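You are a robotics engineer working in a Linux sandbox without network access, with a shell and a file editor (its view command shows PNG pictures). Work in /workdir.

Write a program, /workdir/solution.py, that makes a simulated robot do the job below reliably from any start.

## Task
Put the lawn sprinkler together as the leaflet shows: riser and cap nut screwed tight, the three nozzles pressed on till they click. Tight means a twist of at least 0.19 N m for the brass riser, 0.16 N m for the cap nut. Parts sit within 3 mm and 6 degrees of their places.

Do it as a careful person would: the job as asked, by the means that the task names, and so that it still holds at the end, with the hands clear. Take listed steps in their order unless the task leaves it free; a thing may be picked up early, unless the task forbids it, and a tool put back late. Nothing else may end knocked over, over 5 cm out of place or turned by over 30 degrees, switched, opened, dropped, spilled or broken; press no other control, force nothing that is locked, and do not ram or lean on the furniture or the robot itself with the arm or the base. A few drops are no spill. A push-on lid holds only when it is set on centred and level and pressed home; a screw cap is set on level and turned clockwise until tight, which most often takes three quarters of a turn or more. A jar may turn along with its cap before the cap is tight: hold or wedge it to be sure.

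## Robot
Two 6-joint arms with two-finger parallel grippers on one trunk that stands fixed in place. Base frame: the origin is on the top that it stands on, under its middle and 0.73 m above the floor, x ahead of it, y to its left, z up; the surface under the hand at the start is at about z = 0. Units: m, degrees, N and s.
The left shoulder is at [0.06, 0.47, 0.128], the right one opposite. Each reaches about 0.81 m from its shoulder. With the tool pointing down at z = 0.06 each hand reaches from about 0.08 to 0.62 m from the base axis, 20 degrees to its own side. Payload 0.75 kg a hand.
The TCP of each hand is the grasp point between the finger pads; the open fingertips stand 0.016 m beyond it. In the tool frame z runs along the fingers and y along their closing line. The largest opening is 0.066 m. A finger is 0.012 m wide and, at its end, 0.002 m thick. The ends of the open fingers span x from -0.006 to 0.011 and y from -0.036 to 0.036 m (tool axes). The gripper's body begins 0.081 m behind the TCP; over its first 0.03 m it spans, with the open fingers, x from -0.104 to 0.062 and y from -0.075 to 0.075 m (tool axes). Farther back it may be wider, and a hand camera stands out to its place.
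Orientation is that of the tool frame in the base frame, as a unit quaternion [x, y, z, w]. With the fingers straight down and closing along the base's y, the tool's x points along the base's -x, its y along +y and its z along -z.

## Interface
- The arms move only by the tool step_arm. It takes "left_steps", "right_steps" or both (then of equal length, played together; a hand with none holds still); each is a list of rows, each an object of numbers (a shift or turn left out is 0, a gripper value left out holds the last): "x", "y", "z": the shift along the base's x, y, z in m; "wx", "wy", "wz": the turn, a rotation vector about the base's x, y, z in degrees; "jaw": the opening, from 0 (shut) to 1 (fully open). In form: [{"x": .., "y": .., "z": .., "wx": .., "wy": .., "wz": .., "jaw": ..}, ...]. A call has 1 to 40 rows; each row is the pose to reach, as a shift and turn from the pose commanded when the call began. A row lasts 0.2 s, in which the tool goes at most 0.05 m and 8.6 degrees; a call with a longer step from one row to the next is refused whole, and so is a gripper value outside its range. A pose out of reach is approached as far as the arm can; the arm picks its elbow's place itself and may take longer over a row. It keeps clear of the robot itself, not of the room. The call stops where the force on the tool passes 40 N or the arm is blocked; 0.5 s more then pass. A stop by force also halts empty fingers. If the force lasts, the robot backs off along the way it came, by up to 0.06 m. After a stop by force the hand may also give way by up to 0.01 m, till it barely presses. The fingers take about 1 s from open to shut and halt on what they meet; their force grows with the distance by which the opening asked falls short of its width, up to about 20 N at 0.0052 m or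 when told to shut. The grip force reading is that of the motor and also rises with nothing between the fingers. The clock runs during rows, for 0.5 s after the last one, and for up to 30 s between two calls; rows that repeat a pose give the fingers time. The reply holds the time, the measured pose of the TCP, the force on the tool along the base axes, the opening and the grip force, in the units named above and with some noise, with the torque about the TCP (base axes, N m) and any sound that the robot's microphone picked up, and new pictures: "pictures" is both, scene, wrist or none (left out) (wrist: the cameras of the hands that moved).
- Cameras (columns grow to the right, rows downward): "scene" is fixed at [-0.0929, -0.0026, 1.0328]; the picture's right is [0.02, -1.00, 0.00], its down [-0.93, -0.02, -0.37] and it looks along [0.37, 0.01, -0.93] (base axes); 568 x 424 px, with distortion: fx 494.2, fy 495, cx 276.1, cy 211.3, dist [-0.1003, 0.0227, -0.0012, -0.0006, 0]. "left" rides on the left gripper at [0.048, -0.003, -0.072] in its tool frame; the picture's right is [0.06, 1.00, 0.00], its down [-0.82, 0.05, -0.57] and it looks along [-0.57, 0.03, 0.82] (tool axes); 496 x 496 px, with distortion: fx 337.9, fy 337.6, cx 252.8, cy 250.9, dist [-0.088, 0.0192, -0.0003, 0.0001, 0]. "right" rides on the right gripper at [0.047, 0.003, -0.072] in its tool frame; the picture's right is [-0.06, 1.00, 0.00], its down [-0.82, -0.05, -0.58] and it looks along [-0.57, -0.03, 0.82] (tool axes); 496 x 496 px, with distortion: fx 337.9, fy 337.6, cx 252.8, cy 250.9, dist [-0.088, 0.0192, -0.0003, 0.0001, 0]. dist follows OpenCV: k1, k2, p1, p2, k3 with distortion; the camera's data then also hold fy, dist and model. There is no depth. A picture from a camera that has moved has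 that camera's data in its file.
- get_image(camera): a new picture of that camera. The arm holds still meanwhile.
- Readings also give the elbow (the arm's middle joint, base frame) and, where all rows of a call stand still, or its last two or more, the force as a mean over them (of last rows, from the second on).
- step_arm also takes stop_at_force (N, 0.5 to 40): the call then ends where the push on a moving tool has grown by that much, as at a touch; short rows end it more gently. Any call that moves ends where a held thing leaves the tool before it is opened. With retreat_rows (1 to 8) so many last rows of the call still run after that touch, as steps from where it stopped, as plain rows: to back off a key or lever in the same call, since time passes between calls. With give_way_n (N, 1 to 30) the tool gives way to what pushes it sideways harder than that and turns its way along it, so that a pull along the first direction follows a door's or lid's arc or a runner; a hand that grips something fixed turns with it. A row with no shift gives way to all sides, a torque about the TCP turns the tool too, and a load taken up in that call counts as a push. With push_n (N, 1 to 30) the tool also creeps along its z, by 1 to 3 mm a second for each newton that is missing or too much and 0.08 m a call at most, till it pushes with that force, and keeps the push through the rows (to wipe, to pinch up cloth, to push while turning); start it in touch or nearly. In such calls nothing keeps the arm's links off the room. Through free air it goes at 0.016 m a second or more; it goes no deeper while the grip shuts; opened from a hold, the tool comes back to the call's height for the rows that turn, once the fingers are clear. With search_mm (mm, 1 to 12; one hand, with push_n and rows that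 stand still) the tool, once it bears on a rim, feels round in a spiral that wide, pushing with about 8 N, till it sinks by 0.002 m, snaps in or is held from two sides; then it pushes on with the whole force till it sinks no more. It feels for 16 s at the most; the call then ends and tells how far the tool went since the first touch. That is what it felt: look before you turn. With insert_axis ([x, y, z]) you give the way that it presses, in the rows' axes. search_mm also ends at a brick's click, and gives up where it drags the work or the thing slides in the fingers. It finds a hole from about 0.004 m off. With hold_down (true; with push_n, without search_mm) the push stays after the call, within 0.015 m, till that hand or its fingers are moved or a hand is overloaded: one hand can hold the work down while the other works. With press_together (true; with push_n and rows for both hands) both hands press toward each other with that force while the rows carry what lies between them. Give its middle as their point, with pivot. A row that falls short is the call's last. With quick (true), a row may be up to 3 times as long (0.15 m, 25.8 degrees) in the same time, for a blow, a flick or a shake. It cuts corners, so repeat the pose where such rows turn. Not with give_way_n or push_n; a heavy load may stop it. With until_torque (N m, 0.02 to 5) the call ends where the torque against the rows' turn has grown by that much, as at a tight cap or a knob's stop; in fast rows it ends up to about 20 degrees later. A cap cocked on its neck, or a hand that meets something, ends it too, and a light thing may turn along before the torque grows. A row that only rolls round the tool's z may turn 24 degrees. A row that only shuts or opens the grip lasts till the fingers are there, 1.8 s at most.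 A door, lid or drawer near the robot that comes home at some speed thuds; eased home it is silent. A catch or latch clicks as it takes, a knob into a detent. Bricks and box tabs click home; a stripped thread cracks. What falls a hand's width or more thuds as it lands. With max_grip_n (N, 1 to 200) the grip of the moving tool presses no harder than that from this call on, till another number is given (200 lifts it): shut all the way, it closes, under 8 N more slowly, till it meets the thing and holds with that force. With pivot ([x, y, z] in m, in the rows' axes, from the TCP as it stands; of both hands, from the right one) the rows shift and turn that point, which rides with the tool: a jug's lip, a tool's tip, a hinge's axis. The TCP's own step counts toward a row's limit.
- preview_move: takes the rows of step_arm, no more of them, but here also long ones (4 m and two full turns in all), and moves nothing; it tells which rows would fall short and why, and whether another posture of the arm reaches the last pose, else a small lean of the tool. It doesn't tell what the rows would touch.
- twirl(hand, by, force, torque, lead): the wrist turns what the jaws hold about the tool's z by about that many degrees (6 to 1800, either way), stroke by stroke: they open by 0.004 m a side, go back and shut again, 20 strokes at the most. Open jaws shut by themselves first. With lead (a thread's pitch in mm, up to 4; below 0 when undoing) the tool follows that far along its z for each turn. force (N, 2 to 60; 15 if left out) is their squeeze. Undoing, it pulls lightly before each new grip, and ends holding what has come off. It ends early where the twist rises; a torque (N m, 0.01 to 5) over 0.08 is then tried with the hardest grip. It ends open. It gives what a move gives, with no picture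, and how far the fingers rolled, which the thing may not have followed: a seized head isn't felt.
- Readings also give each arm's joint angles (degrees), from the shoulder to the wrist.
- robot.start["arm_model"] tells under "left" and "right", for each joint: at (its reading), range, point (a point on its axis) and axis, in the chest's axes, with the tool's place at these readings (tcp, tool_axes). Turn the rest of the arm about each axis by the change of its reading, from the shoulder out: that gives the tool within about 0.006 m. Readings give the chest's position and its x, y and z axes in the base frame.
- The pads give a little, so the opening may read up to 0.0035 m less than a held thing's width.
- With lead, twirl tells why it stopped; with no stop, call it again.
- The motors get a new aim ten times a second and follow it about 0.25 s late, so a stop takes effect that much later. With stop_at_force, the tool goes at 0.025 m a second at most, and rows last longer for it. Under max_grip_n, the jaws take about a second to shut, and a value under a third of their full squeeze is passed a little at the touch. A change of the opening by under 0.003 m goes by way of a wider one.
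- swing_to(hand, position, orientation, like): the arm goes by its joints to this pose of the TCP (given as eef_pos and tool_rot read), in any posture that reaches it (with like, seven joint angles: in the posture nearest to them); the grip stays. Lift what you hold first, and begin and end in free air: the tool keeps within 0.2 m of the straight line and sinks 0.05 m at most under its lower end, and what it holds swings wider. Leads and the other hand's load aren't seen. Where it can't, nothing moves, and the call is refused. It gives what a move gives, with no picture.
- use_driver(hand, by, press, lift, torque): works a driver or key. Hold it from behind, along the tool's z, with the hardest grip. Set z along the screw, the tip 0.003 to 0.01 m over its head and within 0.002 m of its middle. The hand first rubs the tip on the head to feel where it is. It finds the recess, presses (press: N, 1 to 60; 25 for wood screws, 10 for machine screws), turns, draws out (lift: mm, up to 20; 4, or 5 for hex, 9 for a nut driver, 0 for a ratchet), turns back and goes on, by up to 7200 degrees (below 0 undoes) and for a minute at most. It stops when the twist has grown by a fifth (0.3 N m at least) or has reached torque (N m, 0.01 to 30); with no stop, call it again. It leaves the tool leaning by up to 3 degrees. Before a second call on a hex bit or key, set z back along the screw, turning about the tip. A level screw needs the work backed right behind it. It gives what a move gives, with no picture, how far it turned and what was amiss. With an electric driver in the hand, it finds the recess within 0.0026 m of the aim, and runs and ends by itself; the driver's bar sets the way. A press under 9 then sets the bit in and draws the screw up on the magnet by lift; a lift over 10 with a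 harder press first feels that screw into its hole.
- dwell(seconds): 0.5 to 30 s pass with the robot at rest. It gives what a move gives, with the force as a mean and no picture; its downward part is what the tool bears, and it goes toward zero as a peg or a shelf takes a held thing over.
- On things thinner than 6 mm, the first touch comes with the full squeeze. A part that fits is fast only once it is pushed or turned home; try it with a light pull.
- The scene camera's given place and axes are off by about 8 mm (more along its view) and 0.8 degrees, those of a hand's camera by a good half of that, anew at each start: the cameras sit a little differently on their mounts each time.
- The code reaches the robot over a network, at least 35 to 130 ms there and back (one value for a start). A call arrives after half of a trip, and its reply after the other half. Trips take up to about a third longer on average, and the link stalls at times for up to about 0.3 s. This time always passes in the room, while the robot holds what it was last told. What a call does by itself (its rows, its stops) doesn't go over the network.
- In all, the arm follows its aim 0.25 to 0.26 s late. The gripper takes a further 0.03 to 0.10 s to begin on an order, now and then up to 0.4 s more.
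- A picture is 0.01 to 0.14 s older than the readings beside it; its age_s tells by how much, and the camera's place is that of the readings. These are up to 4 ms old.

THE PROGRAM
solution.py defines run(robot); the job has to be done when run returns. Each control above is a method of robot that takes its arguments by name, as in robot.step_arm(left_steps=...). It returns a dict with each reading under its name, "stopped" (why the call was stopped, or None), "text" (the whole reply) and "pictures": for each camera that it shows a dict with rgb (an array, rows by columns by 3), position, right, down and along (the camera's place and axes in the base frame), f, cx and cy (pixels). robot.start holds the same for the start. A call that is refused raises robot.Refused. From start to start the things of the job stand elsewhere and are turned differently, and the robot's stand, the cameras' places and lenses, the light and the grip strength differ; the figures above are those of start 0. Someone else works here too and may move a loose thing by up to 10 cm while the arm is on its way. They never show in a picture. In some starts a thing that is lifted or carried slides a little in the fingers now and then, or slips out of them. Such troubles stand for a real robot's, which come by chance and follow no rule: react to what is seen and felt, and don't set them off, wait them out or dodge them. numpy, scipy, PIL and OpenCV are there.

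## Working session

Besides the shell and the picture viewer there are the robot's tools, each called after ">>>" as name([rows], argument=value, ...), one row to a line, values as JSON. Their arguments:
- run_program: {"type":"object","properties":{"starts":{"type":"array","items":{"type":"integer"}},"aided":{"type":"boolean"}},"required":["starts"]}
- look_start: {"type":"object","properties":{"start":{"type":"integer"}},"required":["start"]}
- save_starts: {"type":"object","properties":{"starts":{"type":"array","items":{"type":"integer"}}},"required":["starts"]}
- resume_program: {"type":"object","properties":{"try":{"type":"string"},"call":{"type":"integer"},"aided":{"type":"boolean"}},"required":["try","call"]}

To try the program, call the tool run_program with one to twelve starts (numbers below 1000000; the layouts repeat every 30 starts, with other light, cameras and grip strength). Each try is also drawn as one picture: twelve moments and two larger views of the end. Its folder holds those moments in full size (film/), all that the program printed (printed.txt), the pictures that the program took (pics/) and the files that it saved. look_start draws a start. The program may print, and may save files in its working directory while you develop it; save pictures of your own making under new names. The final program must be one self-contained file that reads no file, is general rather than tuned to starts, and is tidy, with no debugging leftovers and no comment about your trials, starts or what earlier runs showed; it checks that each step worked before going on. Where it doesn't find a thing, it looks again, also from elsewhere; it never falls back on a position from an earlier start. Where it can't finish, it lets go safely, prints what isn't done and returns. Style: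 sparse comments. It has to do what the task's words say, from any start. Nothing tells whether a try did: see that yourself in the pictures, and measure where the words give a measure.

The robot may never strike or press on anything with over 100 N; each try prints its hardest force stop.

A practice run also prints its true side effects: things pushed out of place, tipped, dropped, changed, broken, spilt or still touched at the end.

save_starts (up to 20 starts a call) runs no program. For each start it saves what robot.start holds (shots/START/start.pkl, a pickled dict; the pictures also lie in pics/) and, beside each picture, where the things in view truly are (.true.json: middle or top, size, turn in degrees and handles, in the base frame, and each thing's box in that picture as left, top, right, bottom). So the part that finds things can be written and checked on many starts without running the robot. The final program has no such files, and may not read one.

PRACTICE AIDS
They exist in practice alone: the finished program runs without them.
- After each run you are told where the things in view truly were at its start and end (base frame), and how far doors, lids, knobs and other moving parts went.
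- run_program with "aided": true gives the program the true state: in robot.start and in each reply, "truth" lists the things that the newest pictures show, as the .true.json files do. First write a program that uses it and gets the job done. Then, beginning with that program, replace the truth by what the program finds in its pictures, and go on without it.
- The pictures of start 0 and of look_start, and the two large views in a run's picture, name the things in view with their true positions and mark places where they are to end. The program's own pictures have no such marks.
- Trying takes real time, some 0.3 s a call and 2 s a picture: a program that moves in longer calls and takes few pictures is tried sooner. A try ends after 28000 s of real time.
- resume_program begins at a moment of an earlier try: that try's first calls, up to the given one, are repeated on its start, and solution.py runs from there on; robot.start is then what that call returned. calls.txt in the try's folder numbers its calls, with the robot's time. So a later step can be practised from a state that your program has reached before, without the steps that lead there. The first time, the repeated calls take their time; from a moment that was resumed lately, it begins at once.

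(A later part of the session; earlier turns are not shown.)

```bash
cd /workdir; grep -v "step left\| cal \|text: stops\|coloured" runs/027_start375/out.txt | grep -B7 -A7 SETBACK | cut -c1-190
```

```text
[48 101s] examined nozzle share 1.85 pos [ 371.12 -202.08    9.54] tilt 0.5 moved  TRUE [0.371, -0.2] 0.012 t0 y48
[52 111s] examined bearing bush share 1.92 pos [ 380.78 -250.59   -3.41] tilt 0.1 moved  TRUE [0.381, -0.248] 0.0 t0 y-107
[56 121s] examined nozzle share 1.82 pos [200.6   77.2    0.86] tilt 0.0 moved  TRUE [0.198, 0.077] 0.0 t0 y-115
[60 131s] examined cap nut share 1.52 pos [ 311.41 -130.31   11.76] tilt 0.0 moved  TRUE [0.31, -0.128] 0.012 t0 y-56
[75 157s] examined rotor share 1.60 pos [408.17 343.05  12.5 ] tilt 0.1 moved  TRUE [0.392, 0.35] 0.012 t0 y104
[75 157s] plan grit screen 0.0054 direct left 0.0 squeeze 0.0
[77 164s] loose grit screen share 0.09 pos [238.8 168.4  13.1] tilt 0.0 moved [-3.97  5.31 -0.08 -0.02 -0.03 -0.  ] TRUE [0.265, 0.229] 0.012 t0 y52
[77 164s] SETBACK grit screen the grit screen is not where it was
[83 172s] foot foot share 0.96 pos [367.4  128.76  12.02] tilt 0.0 moved [ 0.06  0.31  0.02  0.01  0.03 -0.  ] TRUE [0.384, 0.13] 0.012 t0 y-90
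[83 172s] perch grit screen share 0.18 pos [367.44 128.83  50.35] tilt 0.0 moved [ 0.04  0.07 12.34 -0.04  0.02  0.  ] TRUE [0.265, 0.229] 0.012 t0 y52
[89 185s] examined grit screen share 1.61 pos [266.69 227.99  11.83] tilt 0.0 moved  TRUE [0.265, 0.229] 0.012 t0 y52
[89 185s] plan grit screen 0.0083 direct left 0.0 squeeze 0.0
[91 189s] loose grit screen share 0.93 pos [267.09 228.12  11.3 ] tilt 0.2 moved [ 0.41  0.13 -0.53  0.2   0.13  0.  ] TRUE [0.265, 0.229] 0.012 t0 y52
[95 192s] at grasp [-0.4   0.18  0.74 -0.02 -0.01  0.25]
[97 195s] gripped 0.0266 32.9
--
[131 233s] foot foot share 0.70 pos [368.19 128.91  12.37] tilt 0.2 moved [ 0.95 -0.36 -0.18  0.17  0.03 -0.  ] TRUE [0.384, 0.13] 0.012 t0 y-90
[135 237s] held brass riser share 0.62 pos [367.82 129.63  81.06] tilt 0.9 moved [-0.54  0.6  -0.03  0.53  0.54 -0.  ] TRUE [0.366, 0.129] 0.08 t1 y117
[135 237s] foot foot share 0.77 pos [368.2  128.95  12.79] tilt 0.2 moved [0.01 0.04 0.42 0.22 0.01 0.  ] TRUE [0.384, 0.13] 0.012 t0 y-90
[145 245s] held brass riser share 0.65 pos [369.82 128.3   53.43] tilt 11.1 moved [-0.56  1.01  0.91  8.57  8.62  0.05] TRUE [0.372, 0.123] 0.046 t12 y118
[145 245s] SEAT brass riser [ 1.62 -0.65  9.04] inside 8.9 tilt 11.0925
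[147 248s] held brass riser share 0.65 pos [368.17 126.96  93.53] tilt 14.3 moved [ 0.28 -0.81 -1.9   1.92  2.28  0.06] TRUE [0.371, 0.123] 0.088 t12 y118
[147 248s] foot foot share 0.62 pos [368.16 128.78  12.63] tilt 0.2 moved [-0.04 -0.18 -0.17  0.2  -0.    0.  ] TRUE [0.384, 0.13] 0.012 t0 y-90
[147 248s] SETBACK brass riser the brass riser has shifted in the fingers
[149 250s] rest 4.988 [0.17 0.01 0.03] 30.0 15.7591
[151 254s] held brass riser share 0.73 pos [167.56  12.57  36.97] tilt 14.5 moved [ 0.04 -0.27  0.42 -1.21 -0.29  0.01] TRUE [0.166, 0.005] 0.032 t13 y88
[163 271s] examined brass riser share 1.68 pos [166.34  19.32  -1.09] tilt 0.1 moved  TRUE [0.164, 0.02] 0.0 t0 y88
[165 280s] foot foot share 0.80 pos [367.37 128.38  11.67] tilt 0.0 moved [-0.79 -0.39 -0.95  0.   -0.01 -0.  ] TRUE [0.384, 0.13] 0.012 t0 y-90
[165 280s] perch brass riser share 0.18 pos [367.45 128.44  43.18] tilt 0.1 moved [ 0.08  0.06 -0.09 -0.07 -0.04 -0.  ] TRUE [0.164, 0.02] 0.0 t0 y88
[165 280s] plan brass riser 2.0047 direct left 0.0 squeeze 0.0
[167 285s] loose brass riser share 0.89 pos [166.83  19.63  -1.05] tilt 0.3 moved [0.49 0.32 0.04 0.16 0.06 0.  ] TRUE [0.164, 0.02] 0.0 t0 y88
--
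[312 511s] foot foot share 0.97 pos [366.07 130.64  11.84] tilt 0.0 moved [ 0.01  0.49 -0.27 -0.02  0.02 -0.  ] TRUE [0.383, 0.131] 0.012 t0 y-91
[314 513s] held bearing bush share 0.58 pos [365.49 130.34 140.31] tilt 0.9 moved [-0.14  0.18  0.04  0.79  0.69 -0.  ] TRUE [0.364, 0.131] 0.138 t3 y107
[314 513s] foot foot share 0.94 pos [366.03 130.66  12.06] tilt 0.0 moved [-0.04  0.02  0.21 -0.02  0.01 -0.  ] TRUE [0.383, 0.131] 0.012 t0 y-91
[334 528s] held bearing bush share 0.62 pos [365.95 130.78  75.21] tilt 3.0 moved [-0.5   0.46  0.46  2.47  2.41 -0.01] TRUE [0.364, 0.131] 0.073 t0 y104
[334 528s] SEAT bearing bush [-0.08  0.12  1.56] inside 18.4 tilt 3.0148
[338 533s] foot foot share 0.95 pos [366.13 130.33  12.17] tilt 0.0 moved [ 0.1  -0.33  0.11 -0.04  0.01 -0.  ] TRUE [0.383, 0.131] 0.012 t0 y-91
[338 533s] perch bearing bush share 0.63 pos [365.14 130.77  77.78] tilt 0.3 moved [-0.99  0.44  4.01 -0.17 -0.23  0.  ] TRUE [0.364, 0.131] 0.074 t0 y104
[338 533s] SETBACK bearing bush the bearing bush is not seen on its place
[344 541s] foot foot share 0.98 pos [366.43 130.02  11.7 ] tilt 0.0 moved [ 0.3  -0.31 -0.47 -0.04  0.02 -0.  ] TRUE [0.383, 0.131] 0.012 t0 y-91
[344 541s] perch bearing bush share 0.52 pos [365.53 129.88  75.05] tilt 0.2 moved [-0.9  -0.14  1.75 -0.   -0.22 -0.  ] TRUE [0.364, 0.131] 0.074 t0 y104
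[344 541s] CHECKPOINT 3
[344 541s] plan rotor 0.1235 direct left 0.0 squeeze 0.0
[346 545s] loose rotor share 0.77 pos [407.84 343.81  12.98] tilt 0.4 moved [-0.33  0.76  0.48  0.39  0.02 -0.12] TRUE [0.392, 0.35] 0.012 t0 y104
[349 548s] at grasp [ 0.24  0.67 -1.1   0.06  0.18  0.49]
[351 549s] gripped 0.0352 33.1
--
[569 861s] held nozzle share 0.83 pos [200.52  76.93  30.05] tilt 0.3 moved [ 0.31  0.05 -0.09 -0.25 -0.02 -0.  ] TRUE [0.198, 0.077] 0.031 t0 y-115
[571 865s] held nozzle share 0.77 pos [328.22  62.71 136.03] tilt 0.4 moved [-0.    0.07 -0.3   0.07 -0.   -0.  ] TRUE [0.326, 0.064] 0.136 t1 y-168
[571 865s] spigot spigot share 0.61 pos [327.14  61.05  85.97] tilt 0.1 moved [-0.46  0.21 -0.02 -0.02 -0.07 -0.  ] 
[575 868s] held nozzle share 0.82 pos [326.67  60.56 124.24] tilt 0.3 moved [-0.03  0.05 -0.    0.16  0.15  0.  ] TRUE [0.324, 0.062] 0.124 t0 y-168
[575 868s] spigot spigot share 0.62 pos [327.29  61.4   86.02] tilt 0.0 moved [ 0.13  0.31  0.02 -0.03 -0.01  0.  ] 
[584 876s] held nozzle share 0.88 pos [327.19  61.15  90.26] tilt 0.3 moved [ 0.03  0.1  -0.04  0.21 -0.02  0.  ] TRUE [0.324, 0.062] 0.09 t0 y-168
[584 876s] SEAT nozzle [-0.1  -0.25 -8.45] inside 2.5 tilt 0.3316
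[593 883s] SETBACK nozzle the nozzle did not click
[599 891s] foot foot share 0.84 pos [365.69 130.14  11.58] tilt 0.0 moved [-0.52 -0.77 -1.01 -0.03  0.01  0.  ] TRUE [0.383, 0.131] 0.012 t0 y-91
[599 891s] rotor rotor share 0.52 pos [366.05 129.97  85.16] tilt 0.1 moved [ 0.36 -0.17  0.18  0.06 -0.   31.97] TRUE [0.36, 0.147] 0.085 t0 y50
[599 891s] perch nozzle share 0.41 pos [433.02 173.18  96.63] tilt 0.1 moved [-0.16  0.08 -1.05 -0.01 -0.06 -0.  ] TRUE [0.293, 0.169] 0.098 t0 y96
[599 891s] perch nozzle share 0.22 pos [369.2   50.    98.59] tilt 0.0 moved [ 0.05 -0.21  0.91  0.01  0.01  0.  ] TRUE [0.301, 0.018] 0.005 t112 y120
[605 906s] examined nozzle share 1.87 pos [299.15   7.    23.18] tilt 109.0 moved  TRUE [0.301, 0.018] 0.005 t112 y120
[605 906s] plan nozzle 6.5784 shift right 0.0 squeeze 0.0
[608 922s] loose nozzle share 0.82 pos [ 370.9  -201.46    9.9 ] tilt 0.5 moved [-0.22  0.62  0.36  0.04 -0.01 -0.  ] TRUE [0.371, -0.2] 0.012 t0 y48
--
[730 1091s] held nozzle share 0.83 pos [169.44  47.86  28.56] tilt 0.9 moved [-0.24 -0.23 -0.61  0.77  0.5   0.  ] TRUE [0.167, 0.049] 0.03 t0 y73
[732 1095s] held nozzle share 0.82 pos [433.5  176.63 137.21] tilt 0.2 moved [-0.   -0.03  0.05  0.12  0.03  0.  ] TRUE [0.43, 0.179] 0.137 t1 y101
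[732 1095s] spigot spigot share 0.63 pos [432.5  175.02  84.94] tilt 0.1 moved [ 0.68 -0.14 -0.04 -0.05  0.04  0.  ] 
[735 1098s] held nozzle share 0.80 pos [432.33 174.93 123.59] tilt 0.3 moved [-0.08  0.01  0.18 -0.23  0.02 -0.  ] TRUE [0.429, 0.177] 0.123 t1 y101
[735 1098s] spigot spigot share 0.73 pos [432.75 174.99  85.  ] tilt 0.0 moved [ 0.65  0.23  0.02 -0.02  0.02  0.  ] 
[744 1105s] held nozzle share 0.80 pos [432.81 175.04  90.37] tilt 0.2 moved [ 0.06 -0.07 -0.16  0.07 -0.02  0.  ] TRUE [0.43, 0.177] 0.09 t1 y101
[744 1105s] SEAT nozzle [ 0.07  0.05 -7.33] inside 2.5 tilt 0.1705
[753 1112s] SETBACK nozzle the nozzle did not click
[759 1120s] foot foot share 0.86 pos [366.03 129.94  11.47] tilt 0.0 moved [ 0.33 -0.2  -0.11 -0.02  0.01 -0.  ] TRUE [0.383, 0.131] 0.012 t0 y-91
[759 1120s] rotor rotor share 0.52 pos [366.51 129.45  85.  ] tilt 0.0 moved [ 0.48 -0.49  0.13 -0.05  0.01 21.91] TRUE [0.354, 0.144] 0.085 t0 y73
[759 1120s] perch nozzle share 0.31 pos [415.17 192.84  97.6 ] tilt 0.1 moved [ 3.49 -2.79  0.02  0.05  0.04 -3.  ] TRUE [0.493, 0.215] 0.012 t0 y96
[787 1171s] examined nozzle share 1.67 pos [495.61 213.97  12.26] tilt 0.0 moved  TRUE [0.493, 0.215] 0.012 t0 y96
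[787 1171s] plan nozzle 8.1005 direct left 20.0 squeeze 0.0
[789 1177s] loose nozzle share 0.84 pos [496.57 214.86  12.15] tilt 0.1 moved [ 0.95  0.89 -0.1   0.01  0.05  0.  ] TRUE [0.493, 0.215] 0.012 t0 y96
[794 1181s] at grasp [-0.75 -0.07  0.14 -0.26  0.02  0.47]
```

```bash
cd /workdir && ls -la . src dev runs | head -150 && wc -l src/*.py && cat dev/build.sh
```

```text
.:
total 148
drwxr-xr-x 11 agent agent  4096 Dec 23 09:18 .
drwxr-xr-x 22 root  root   4096 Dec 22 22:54 ..
drwxr-xr-x  2 agent agent  4096 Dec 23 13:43 __pycache__
drwxr-xr-x  2 agent agent  4096 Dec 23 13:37 dev
-rw-r--r--  1 agent agent   614 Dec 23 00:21 exp1.py
-rw-r--r--  1 agent agent  1966 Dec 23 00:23 exp2.py
-rw-r--r--  1 agent agent   857 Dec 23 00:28 exp3.py
-rw-r--r--  1 agent agent  1533 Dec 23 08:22 exp4.py
drwxr-xr-x  2 agent agent  4096 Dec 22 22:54 pics
drwxr-xr-x 72 agent agent  4096 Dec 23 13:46 runs
drwxr-xr-x 32 agent agent  4096 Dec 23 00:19 shots
-rw-r--r--  1 agent agent 89015 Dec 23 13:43 solution.py
drwxr-xr-x  2 agent agent  4096 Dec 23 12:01 src
drwxr-xr-x  3 agent agent  4096 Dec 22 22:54 start0
drwxr-xr-x  2 agent agent  4096 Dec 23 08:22 tools
drwxr-xr-x  2 agent agent  4096 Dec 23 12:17 view

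dev:
total 116
drwxr-xr-x  2 agent agent 4096 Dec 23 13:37 .
drwxr-xr-x 11 agent agent 4096 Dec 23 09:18 ..
-rw-r--r--  1 agent agent 5504 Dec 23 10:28 aided.py
-rwxr-xr-x  1 agent agent  202 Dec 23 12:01 build.sh
-rw-r--r--  1 agent agent 2093 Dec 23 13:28 bushdata.py
-rw-r--r--  1 agent agent 1436 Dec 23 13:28 bushtest.py
-rw-r--r--  1 agent agent  506 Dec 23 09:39 common.py
-rw-r--r--  1 agent agent 1977 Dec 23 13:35 cover.py
-rw-r--r--  1 agent agent 1632 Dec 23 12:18 data.py
-rw-r--r--  1 agent agent 2979 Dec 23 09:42 dims.py
-rw-r--r--  1 agent agent 3497 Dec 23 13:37 drytest.py
-rw-r--r--  1 agent agent 1706 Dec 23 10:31 exp10.py
-rw-r--r--  1 agent agent 2573 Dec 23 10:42 exp11.py
-rw-r--r--  1 agent agent  567 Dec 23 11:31 exp12.py
-rw-r--r--  1 agent agent 1151 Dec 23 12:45 exp13.py
-rw-r--r--  1 agent agent 3586 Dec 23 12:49 exp14.py
-rw-r--r--  1 agent agent 4901 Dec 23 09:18 exp5.py
-rw-r--r--  1 agent agent 1855 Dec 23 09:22 exp6.py
-rw-r--r--  1 agent agent  809 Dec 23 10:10 exp7.py
-rw-r--r--  1 agent agent  706 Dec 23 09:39 exp8.py
-rw-r--r--  1 agent agent 1396 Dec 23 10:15 exp9.py
-rw-r--r--  1 agent agent 4519 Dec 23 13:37 hooks.py
-rw-r--r--  1 agent agent 1667 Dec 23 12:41 joints.py
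-rw-r--r--  1 agent agent 2084 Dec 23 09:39 mock.py
-rw-r--r--  1 agent agent 1803 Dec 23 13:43 offline.py
-rw-r--r--  1 agent agent 3849 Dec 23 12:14 plantest.py

runs:
total 288
drwxr-xr-x 72 agent agent 4096 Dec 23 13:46 .
drwxr-xr-x 11 agent agent 4096 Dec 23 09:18 ..
drwxr-xr-x  3 agent agent 4096 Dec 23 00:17 002_start1
drwxr-xr-x  4 agent agent 4096 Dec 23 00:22 004_start0
drwxr-xr-x  4 agent agent 4096 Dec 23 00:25 005_start0
drwxr-xr-x  4 agent agent 4096 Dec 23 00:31 006_start0
drwxr-xr-x  4 agent agent 4096 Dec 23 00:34 007_start0
drwxr-xr-x  4 agent agent 4096 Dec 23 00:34 007_start7
drwxr-xr-x  4 agent agent 4096 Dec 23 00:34 007_start9
drwxr-xr-x  4 agent agent 4096 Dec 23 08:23 008_start0
drwxr-xr-x  4 agent agent 4096 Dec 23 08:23 008_start2
drwxr-xr-x  4 agent agent 4096 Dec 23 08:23 008_start7
drwxr-xr-x  4 agent agent 4096 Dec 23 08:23 008_start9
drwxr-xr-x  4 agent agent 4096 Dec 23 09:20 009_start16
drwxr-xr-x  4 agent agent 4096 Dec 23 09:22 009_start7
drwxr-xr-x  4 agent agent 4096 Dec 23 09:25 010_start0
drwxr-xr-x  4 agent agent 4096 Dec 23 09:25 010_start7
drwxr-xr-x  4 agent agent 4096 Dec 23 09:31 011_start7
drwxr-xr-x  4 agent agent 4096 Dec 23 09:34 012_start7
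drwxr-xr-x  4 agent agent 4096 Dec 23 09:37 013_start7
drwxr-xr-x  4 agent agent 4096 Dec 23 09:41 014_start18
drwxr-xr-x  4 agent agent 4096 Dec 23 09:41 014_start7
drwxr-xr-x  4 agent agent 4096 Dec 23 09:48 015_start7
drwxr-xr-x  4 agent agent 4096 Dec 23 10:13 016_start7
drwxr-xr-x  4 agent agent 4096 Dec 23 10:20 017_start7
drwxr-xr-x  4 agent agent 4096 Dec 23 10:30 018_start7
drwxr-xr-x  4 agent agent 4096 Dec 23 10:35 019_start7
drwxr-xr-x  4 agent agent 4096 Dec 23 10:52 020_start7
drwxr-xr-x  4 agent agent 4096 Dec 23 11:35 021_start300
drwxr-xr-x  4 agent agent 4096 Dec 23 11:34 021_start301
drwxr-xr-x  4 agent agent 4096 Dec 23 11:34 021_start302
drwxr-xr-x  4 agent agent 4096 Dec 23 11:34 021_start303
drwxr-xr-x  4 agent agent 4096 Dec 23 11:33 021_start304
drwxr-xr-x  4 agent agent 4096 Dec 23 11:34 021_start305
drwxr-xr-x  4 agent agent 4096 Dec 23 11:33 021_start308
drwxr-xr-x  4 agent agent 4096 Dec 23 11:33 021_start310
drwxr-xr-x  4 agent agent 4096 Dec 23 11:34 021_start311
drwxr-xr-x  4 agent agent 4096 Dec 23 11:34 021_start313
drwxr-xr-x  4 agent agent 4096 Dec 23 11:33 021_start314
drwxr-xr-x  4 agent agent 4096 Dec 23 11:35 021_start323
drwxr-xr-x  3 agent agent 4096 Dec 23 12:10 022_start1
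drwxr-xr-x  4 agent agent 4096 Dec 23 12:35 023_start307
drwxr-xr-x  4 agent agent 4096 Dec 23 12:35 023_start316
drwxr-xr-x  4 agent agent 4096 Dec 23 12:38 023_start330
drwxr-xr-x  4 agent agent 4096 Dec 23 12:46 024_start0
drwxr-xr-x  4 agent agent 4096 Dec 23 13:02 025_start0
drwxr-xr-x  4 agent agent 4096 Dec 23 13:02 025_start7
drwxr-xr-x  4 agent agent 4096 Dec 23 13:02 025_start9
drwxr-xr-x  4 agent agent 4096 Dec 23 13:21 026_start331
drwxr-xr-x  4 agent agent 4096 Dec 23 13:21 026_start333
drwxr-xr-x  4 agent agent 4096 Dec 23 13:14 026_start334
drwxr-xr-x  4 agent agent 4096 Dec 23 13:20 026_start335
drwxr-xr-x  4 agent agent 4096 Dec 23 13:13 026_start338
drwxr-xr-x  4 agent agent 4096 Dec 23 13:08 026_start339
drwxr-xr-x  4 agent agent 4096 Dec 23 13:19 026_start341
drwxr-xr-x  4 agent agent 4096 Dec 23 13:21 026_start343
drwxr-xr-x  4 agent agent 4096 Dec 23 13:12 026_start344
drwxr-xr-x  4 agent agent 4096 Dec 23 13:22 026_start349
drwxr-xr-x  4 agent agent 4096 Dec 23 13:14 026_start350
drwxr-xr-x  4 agent agent 4096 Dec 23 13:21 026_start353
drwxr-xr-x  4 agent agent 4096 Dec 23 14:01 027_start362
drwxr-xr-x  4 agent agent 4096 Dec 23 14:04 027_start364
drwxr-xr-x  4 agent agent 4096 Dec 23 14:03 027_start366
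drwxr-xr-x  4 agent agent 4096 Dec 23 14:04 027_start368
drwxr-xr-x  4 agent agent 4096 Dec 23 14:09 027_start369
drwxr-xr-x  4 agent agent 4096 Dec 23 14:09 027_start370
drwxr-xr-x  4 agent agent 4096 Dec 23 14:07 027_start372
drwxr-xr-x  4 agent agent 4096 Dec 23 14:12 027_start374
drwxr-xr-x  4 agent agent 4096 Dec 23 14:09 027_start375
drwxr-xr-x  4 agent agent 4096 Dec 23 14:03 027_start377
drwxr-xr-x  4 agent agent 4096 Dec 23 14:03 027_start378
drwxr-xr-x  4 agent agent 4096 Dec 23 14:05 027_start380

src:
total 100
drwxr-xr-x  2 agent agent  4096 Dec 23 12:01 .
drwxr-xr-x 11 agent agent  4096 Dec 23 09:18 ..
-rw-r--r--  1 agent agent  4046 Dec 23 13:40 10_geometry.py
-rw-r--r--  1 agent agent  6238 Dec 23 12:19 20_shapes.py
-rw-r--r--  1 agent agent 15293 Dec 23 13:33 30_vision.py
-rw-r--r--  1 agent agent 10747 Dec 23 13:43 40_arm.py
-rw-r--r--  1 agent agent  8151 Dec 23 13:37 50_bench.py
-rw-r--r--  1 agent agent  6786 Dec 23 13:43 60_hands.py
-rw-r--r--  1 agent agent  9333 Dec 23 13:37 70_survey.py
-rw-r--r--  1 agent agent  7772 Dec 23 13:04 75_plan.py
-rw-r--r--  1 agent agent 16115 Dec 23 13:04 80_job.py
  130 src/10_geometry.py
  102 src/20_shapes.py
  278 src/30_vision.py
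  229 src/40_arm.py
  151 src/50_bench.py
  147 src/60_hands.py
  171 src/70_survey.py
  154 src/75_plan.py
  340 src/80_job.py
 1702 total
#!/bin/bash
# usage: build.sh LIMIT [extra.py...]
cd /workdir; L=$1; shift; cat src/[1-8]*.py "$@" dev/hooks.py > solution.py; echo -e "\n\nLIMIT = $L" >> solution.py; python3 -m py_compile solution.py
```

```bash
cd /workdir && cat src/80_job.py
```

```text
# ---------------------------------------------------------------- the job

STROKE = 135
RETRY_OFFSETS = np.array([[0, 0, 0], [0, 0, 0], [-1, 0, 0], [1, 0, 0], [0, 1, 0], [0, -1, 0]]) * 0.7 * MM


class Job(Planner):
    """Fits the parts in their order.

    caught: the load is on its place and must not be lifted. clicked: the spigot on which a nozzle has just clicked.
    hint: where to look first for a lost part.
    """

    def __init__(self, robot):
        super().__init__(robot)
        self.done, self.caught, self.clicked, self.hint = 0, False, None, None

    def about_axis(self, angle):
        return spun(pose(self.foot), angle) @ pose(-self.foot)

    def note_turn(self, target, point):
        """Turns the rotor and what is on it till this spigot is in line with the point."""
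        turn = self.about_axis(bearing(point - self.foot) - bearing(self.rotor.pose[:3, :3] @ SPIGOTS[target]))
        for thing in self.bench.fitted[5:]:
            thing.pose = turn @ thing.pose

    def find_spigot(self, view, target):
        view.hidden = view.hidden | view.silhouette(self.load, view.tool @ self.hold, 3)
        expected = self.rotor.pose @ pose(SPIGOTS[target])
        for span in (7.5, 25):
            share, T = best(fit([view], SPIGOT, self.about_axis(angle) @ expected, (1.5, 1.5, 0.4, 0.3, 0.3, 1))
                            for angle in np.arange(-span, span + 1, 2.5))
            if share > 0.48:
                break
        self.note('spigot', view, SPIGOT, T, share, expected)
        if share < 0.42:
            raise Failure('a spigot is not where it was')
        self.note_turn(target, T[:3, 3])
        return T[:3, 3]

    def overview(self):
        """Looks at the whole sprinkler and brings its place and the rotor's turn up to date."""
        for arm in sorted(self.arms, key=lambda arm: norm(arm.base - self.foot) - 0.15 * (arm in self.out)):
            height = 0.09 if self.done > 3 else 0.05
            view = self.look_at(arm, self.foot + UP * height, 0.22, (0, 60, -60)[self.setbacks % 3], 10)
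            if view:
                break
        else:
            raise Failure('the sprinkler is out of sight')
        self.sight(view)
        if self.done > 3:
            share, T = best(fit([view], ROTOR, spun(self.rotor.pose, angle), (0.7, 0.7, 0.5, 0.3, 0.3, 4), fine=(8, 5, 3, 2))
                            for angle in range(-60, 60, 4))
            self.note('rotor', view, ROTOR, T, share, self.rotor.pose)
            taken, red = [k for k in range(3) if k not in self.bare], view.colour('red')

            def redness(T):
                return sum(red[view.silhouette(NOZZLE, T @ pose(SPIGOTS[k] + UP * 0.0127))].sum() for k in taken)

            self.note_turn(0, apply(max((spun(T, angle) for angle in (0, 120, -120)), key=redness), SPIGOTS[0]))
        return view

    def perch(self, step, target, view):
        """The part's pose if the view shows it on its place or a little over it."""
        place, part = self.place(step, target), step.part
        guesses = [raised(place, height) for height in np.arange(0, step.top + 0.002, 0.004)]
        if part in (ROTOR, NOZZLE):
            guesses = [self.about_axis(angle) @ T for T in guesses[::1 if part.round else 2] for angle in (0, 3, -3, 6, -6)]
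        colour, fits = view.colour(part.colour), []
        for guess in guesses:
            share, T = fit([view], part, guess, (0.7, 0.7, 2, 0.7, 0.7, 3), fine=(7, 4, 2.5, 2))
            fits.append((share - 1.5 * (T[2, 3] - place[2, 3]), T))
        share, T = best(fits)
        shown = view.silhouette(part, T) & ~view.hidden
        coloured = colour[shown].mean() if shown.any() else 0
        self.note('perch', view, part, T, share, place)
        self.log('coloured', coloured)
        return T if share > (0.55 if step.torque else 0.42) and (coloured > 0.3 or part is BUSH) else None

    def confirm(self, step, view):
        """Whether this step's part sits on its place. One that is only perched there counts as loose again."""
        del self.bench.fitted[self.done + 2:]
        for target in [self.clicked] if self.clicked is not None else self.targets(step):
            place, T = self.place(step, target), self.perch(step, target, view)
            if T is None:
                continue
            thing, height = Thing(step.part, T), T[2, 3] - place[2, 3]
            self.bench.loose = [other for other in self.bench.loose if norm(other.middle - thing.middle) > 0.015]
            if step.part is NOZZLE:
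                self.note_turn(target, T[:3, 3])
                home, place = target == self.clicked, self.place(step, target)
            else:
                home = tilt(T[:3, 2]) < 4 and height < (step.inside + 0.002 if step.torque else 0.0035)
            if home:
                thing.pose = upright(T, place[:3, 3] + UP * max(height, 0) * bool(step.torque))
            (self.bench.fitted if home else self.bench.loose).append(thing)
            return home
        return False

    def lift(self, arm, thing, grip):
        self.hint = thing.middle
        try:
            self.take(arm, thing, grip)
        finally:
            self.bench.squeeze = 0.0
        if self.rise(arm, HOVER):
            raise Failure('the arm was ' + arm.reply['stopped'])
        self.inspect(arm, arm.look())

    def set_down(self, arm, step):
        """Puts the load on a free spot and looks how it came to rest."""
        part = self.load
        spots = self.spots(arm, Thing(part, arm.tool() @ self.hold), self.endings(step))
        for _ in range(3):
            cost, T = self.best_rest(arm, part, self.hold, spots)
            if T is None:
                raise Failure(f'there is no room for the {part.name}')
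            self.log('rest', cost, T[:3, 3], tilt(-T[:3, 2]), tilt((T @ self.hold)[:3, 2]))
            planned = T @ self.hold
            self.travel(arm, raised(T, HOVER))
            self.inspect(arm, arm.look())
            if tilt(planned[:3, 2], (T @ self.hold)[:3, 2]) < 6:
                break
        T = raised(T, apply(planned, part.points)[:, 2].min() - apply(T @ self.hold, part.points)[:, 2].min())
        arm.approach(raised(T, 0.008), self.hold[:3, 3], side=0.003)
        arm.sink(raised(T, -0.001), self.hold[:3, 3], 0.003, give=0.003)
        self.hint = Thing(part, T @ self.hold).middle
        self.release(arm)
        self.examine(arm, self.hint, [part])

    def carry(self, arm, step):
        """Brings the load over the place that suits the way it is held, and returns that target."""
        options = [(cost, (target, spin)) for target in self.targets(step)
                   for cost, spin in zip(self.put_costs(arm, step, target, self.hold), SPINS)
                   if step.part.round or spin % 120 == 0]
        choice = cheapest(options)[1]
        if choice is None or tilt(-self.hold[:3, 2]) > 42:
            raise Failure(f'the {step.part.name} has shifted in the fingers')
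        target, spin = choice
        self.travel(arm, raised(spun(self.place(step, target), spin), step.top + HOVER) @ inv(self.hold))
        return target

    def take_aim(self, arm, step, target):
        """The tool's pose at which the load would be seated, from a new picture of both."""
        view = arm.look()
        T = self.inspect(arm, view)
        if step.part is NOZZLE:
            return upright(T, self.find_spigot(view, target) + UP * 0.0127) @ inv(self.hold)
        self.sight(view)
        T = upright(T, self.place(step, target)[:3, 3])
        return (T if step.part.round else spun(T, -wrap(bearing(T[:3, 0]), 120))) @ inv(self.hold)

    def line_up(self, arm, step, target):
        """Brings the load close over its place. Returns the target and the tool's pose at which it would be seated."""
        for _ in range(6):
            goal, tip = self.take_aim(arm, step, target), self.hold[:3, 3]
            over = raised(goal, step.top + 0.017)
            miss = arm.miss(over, tip)
            if norm(miss[:2]) < 0.003 and abs(miss[2]) < 0.005 and norm(miss[3:5]) < 2.5:
                return target, goal
            if norm(miss[:2]) > 0.02 or norm(miss[3:]) > 15 or arm.solve(over, -2) is None:
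                target = self.carry(arm, step)
            else:
                arm.approach(over, tip, side=0.0025)
        raise Failure(f'the {step.part.name} could not be lined up')

    def seat(self, arm, step):
        """Lowers the load onto its place till it is in, and returns the target that it is on."""
        target = self.carry(arm, step)
        for attempt, offset in enumerate(RETRY_OFFSETS):
            target, goal = self.line_up(arm, step, target)
            goal, tip = pose(rot(z=arm.q[0]) @ offset) @ goal, self.hold[:3, 3]
            arm.heard.clear()
            arm.sink(raised(goal, step.aim), tip, step.entry - step.aim)
            T = self.inspect(arm, arm.look())
            off = T[:3, 3] - apply(goal, tip)
            self.log('SEAT', step.part.name, off * 1e3, 'inside', step.inside * 1e3, 'tilt', tilt(T[:3, 2]))
            low = off[2] < step.inside + attempt * 0.3 * MM
            if arm.clicked or low and norm(off[:2]) < 0.006 and tilt(T[:3, 2]) < (4 if step.torque else 9):
                self.caught = True
                return target
            self.rise(arm, step.top + HOVER - off[2])
        raise Failure(f'the {step.part.name} would not go on')

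    def press(self, arm, step, target):
        """Presses the nozzle on till it clicks, then takes back the turn that this gave the rotor."""
        for _ in range(8):
            if arm.clicked or arm.push(0.003, self.hold[:3, 3]):
                break
        arm.relax()
        if not arm.clicked:
            raise Failure('the nozzle did not click')
        self.clicked = target
        T = self.inspect(arm, arm.look())
        turn = -wrap(bearing(T[:3, 3] - self.foot), 120)
        self.log('rotor turned', -turn)
        goal = self.about_axis(turn) @ raised(arm.tool(), self.place(step, target)[2, 3] - T[2, 3])
        if 1.5 < abs(turn) < 20 and arm.solve(goal) is not None:
            arm.line(goal, learning=0)
        self.note_turn(target, apply(arm.tool(), self.hold[:3, 3]))

    def put(self, step):
        """Brings a part to its place and lets go of it there. Returns a view of the result."""
        for _ in range(5):
            self.survey([later.part for later in STEPS[self.done:]], self.hint)
            (arm, thing, grip), direct = self.plan(step)
            self.lift(arm, thing, grip)
            if direct:
                break
            self.set_down(arm, step)
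        else:
            raise Failure(f'the {step.part.name} could not be taken in the right way')
        target = self.seat(arm, step)
        if step.part is NOZZLE:
            self.press(arm, step, target)
        self.bench.fitted.append(Thing(step.part, arm.tool() @ self.hold))
        self.release(arm, max(BACK_OFF, step.top + 0.012))
        view = arm.look()
        if step.part is not NOZZLE:
            self.sight(view)
        return view

    def stroke(self, arm, step):
        """Turns the gripped part as far as the wrist goes; tells whether it came tight."""
        for _ in range(4):
            if arm.aim[5] > STROKE - 5 or not arm.roll(STROKE - arm.aim[5], 6, until_torque=0.12):
                break
            for _ in range(16):
                twist = arm.twist()
                self.log('twist', twist, arm.q[5], arm.lag[5])
                if twist > step.torque + 0.14:
                    break
                arm.roll(1.5)
            if twist > step.torque + 0.08:
                return True
        return False

    def screw(self, step):
        """Screws the seated part down, stroke by stroke, till it is tight on its seat."""
        def over(arm, roll):
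            T = raised(self.bench.fitted[-1].pose, 0.0015) @ grip_frame(step.part, 0, centred=True)
            q = arm.solve(T, -30)
            return T if q is None else spun(T, roll - q[5])

        def cost(arm):
            poses = [over(arm, 0), raised(over(arm, 0), 0.02)]
            return self.bench.cost(arm, poses, hand_points(JAW), self.bench.obstacles(self.bench.fitted)) - (arm in self.out)

        arm, tight = min(self.arms, key=cost), False
        starts = [raised(over(arm, -STROKE), height) for height in (0.04, 0.033, 0.026)]
        self.travel(arm, next((T for T in starts if arm.solve(T) is not None), starts[-1]), opening(step.part))
        for _ in range(18):
            view = arm.look()
            self.sight(view)
            if not self.confirm(step, view):
                raise Failure(f'the {step.part.name} is not on its thread')
            if tight and self.bench.fitted[-1].pose[2, 3] < self.place(step, 0)[2, 3] + 0.003:
                return self.rise(arm, BACK_OFF)
            arm.roll(-STROKE - arm.aim[5], 22)
            arm.approach(over(arm, -STROKE), UP * TIP)
            arm.grip(0)
            if abs(arm.width - step.part.width) > 0.005:
                raise Failure(f'the fingers missed the {step.part.name}')
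            tight = self.stroke(arm, step)
            arm.relax()
            arm.grip(opening(step.part))
        raise Failure(f'the {step.part.name} did not come tight')

    def recover(self, step):
        """Empties the hand: lets go of a load that is on its place, and sets any other down."""
        arm = self.out[0]
        arm.relax()
        arm.rest(rows=4)
        if self.load and not self.holds(arm):
            self.hint = arm.tool()[:3, 3] * [1, 1, 0]
        elif self.load and not self.caught:
            try:
                return self.set_down(arm, step)
            except Failure as trouble:
                print('While setting a part down:', trouble)
                if self.load and self.holds(arm):
                    return None
        self.load = None
        arm.grip(max(arm.width, opening(step.part)))
        return self.rise(arm, BACK_OFF, -arm.tool()[:3, 2])

    def install(self, step):
        self.clicked = None
        for self.setbacks in range(9):
            try:
                if self.setbacks:
                    self.recover(step)
                self.caught = False
                if self.load:
                    continue
                if not (self.setbacks and self.confirm(step, self.overview())):
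                    if self.clicked is not None and self.setbacks < 4:
                        continue
                    self.clicked = None
                    if not self.confirm(step, self.put(step)):
                        raise Failure(f'the {step.part.name} is not seen on its place')
                if step.torque:
                    self.screw(step)
                if step.part is NOZZLE:
                    self.bare.remove(self.clicked)
                self.done += 1
                return
            except (Failure, self.arms[0].robot.Refused) as trouble:
                print(f'Setback with the {step.part.name}:', trouble)
                self.log('SETBACK', step.part.name, trouble)
        raise Failure(f'the {step.part.name} could not be fitted')

    def leave(self):
        """Lets go of whatever is still held, low over the bench, and takes the hands away."""
        if self.load:
            self.recover(STEPS[self.done])
        if self.load:
            arm = self.out[0]
            drop = apply(arm.tool() @ self.hold, self.load.points)[:, 2].min()
            arm.sink(raised(arm.tool(), -drop), self.hold[:3, 3], drop)
            self.release(arm)
        for arm in self.arms:
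            self.park(arm)


def run(robot):
    job = Job(robot)
    try:
        job.prepare()
        for step in STEPS:
            job.install(step)
            job.checkpoint()
    except (Failure, robot.Refused) as trouble:
        print('Stopped:', trouble)
    try:
        job.leave()
    except (Failure, robot.Refused) as trouble:
        print('The hands could not be taken clear:', trouble)
    left = [step.part.name for step in STEPS[job.done:]]
    print('Not fitted: ' + ', '.join(left) if left else 'The sprinkler is assembled.')
```

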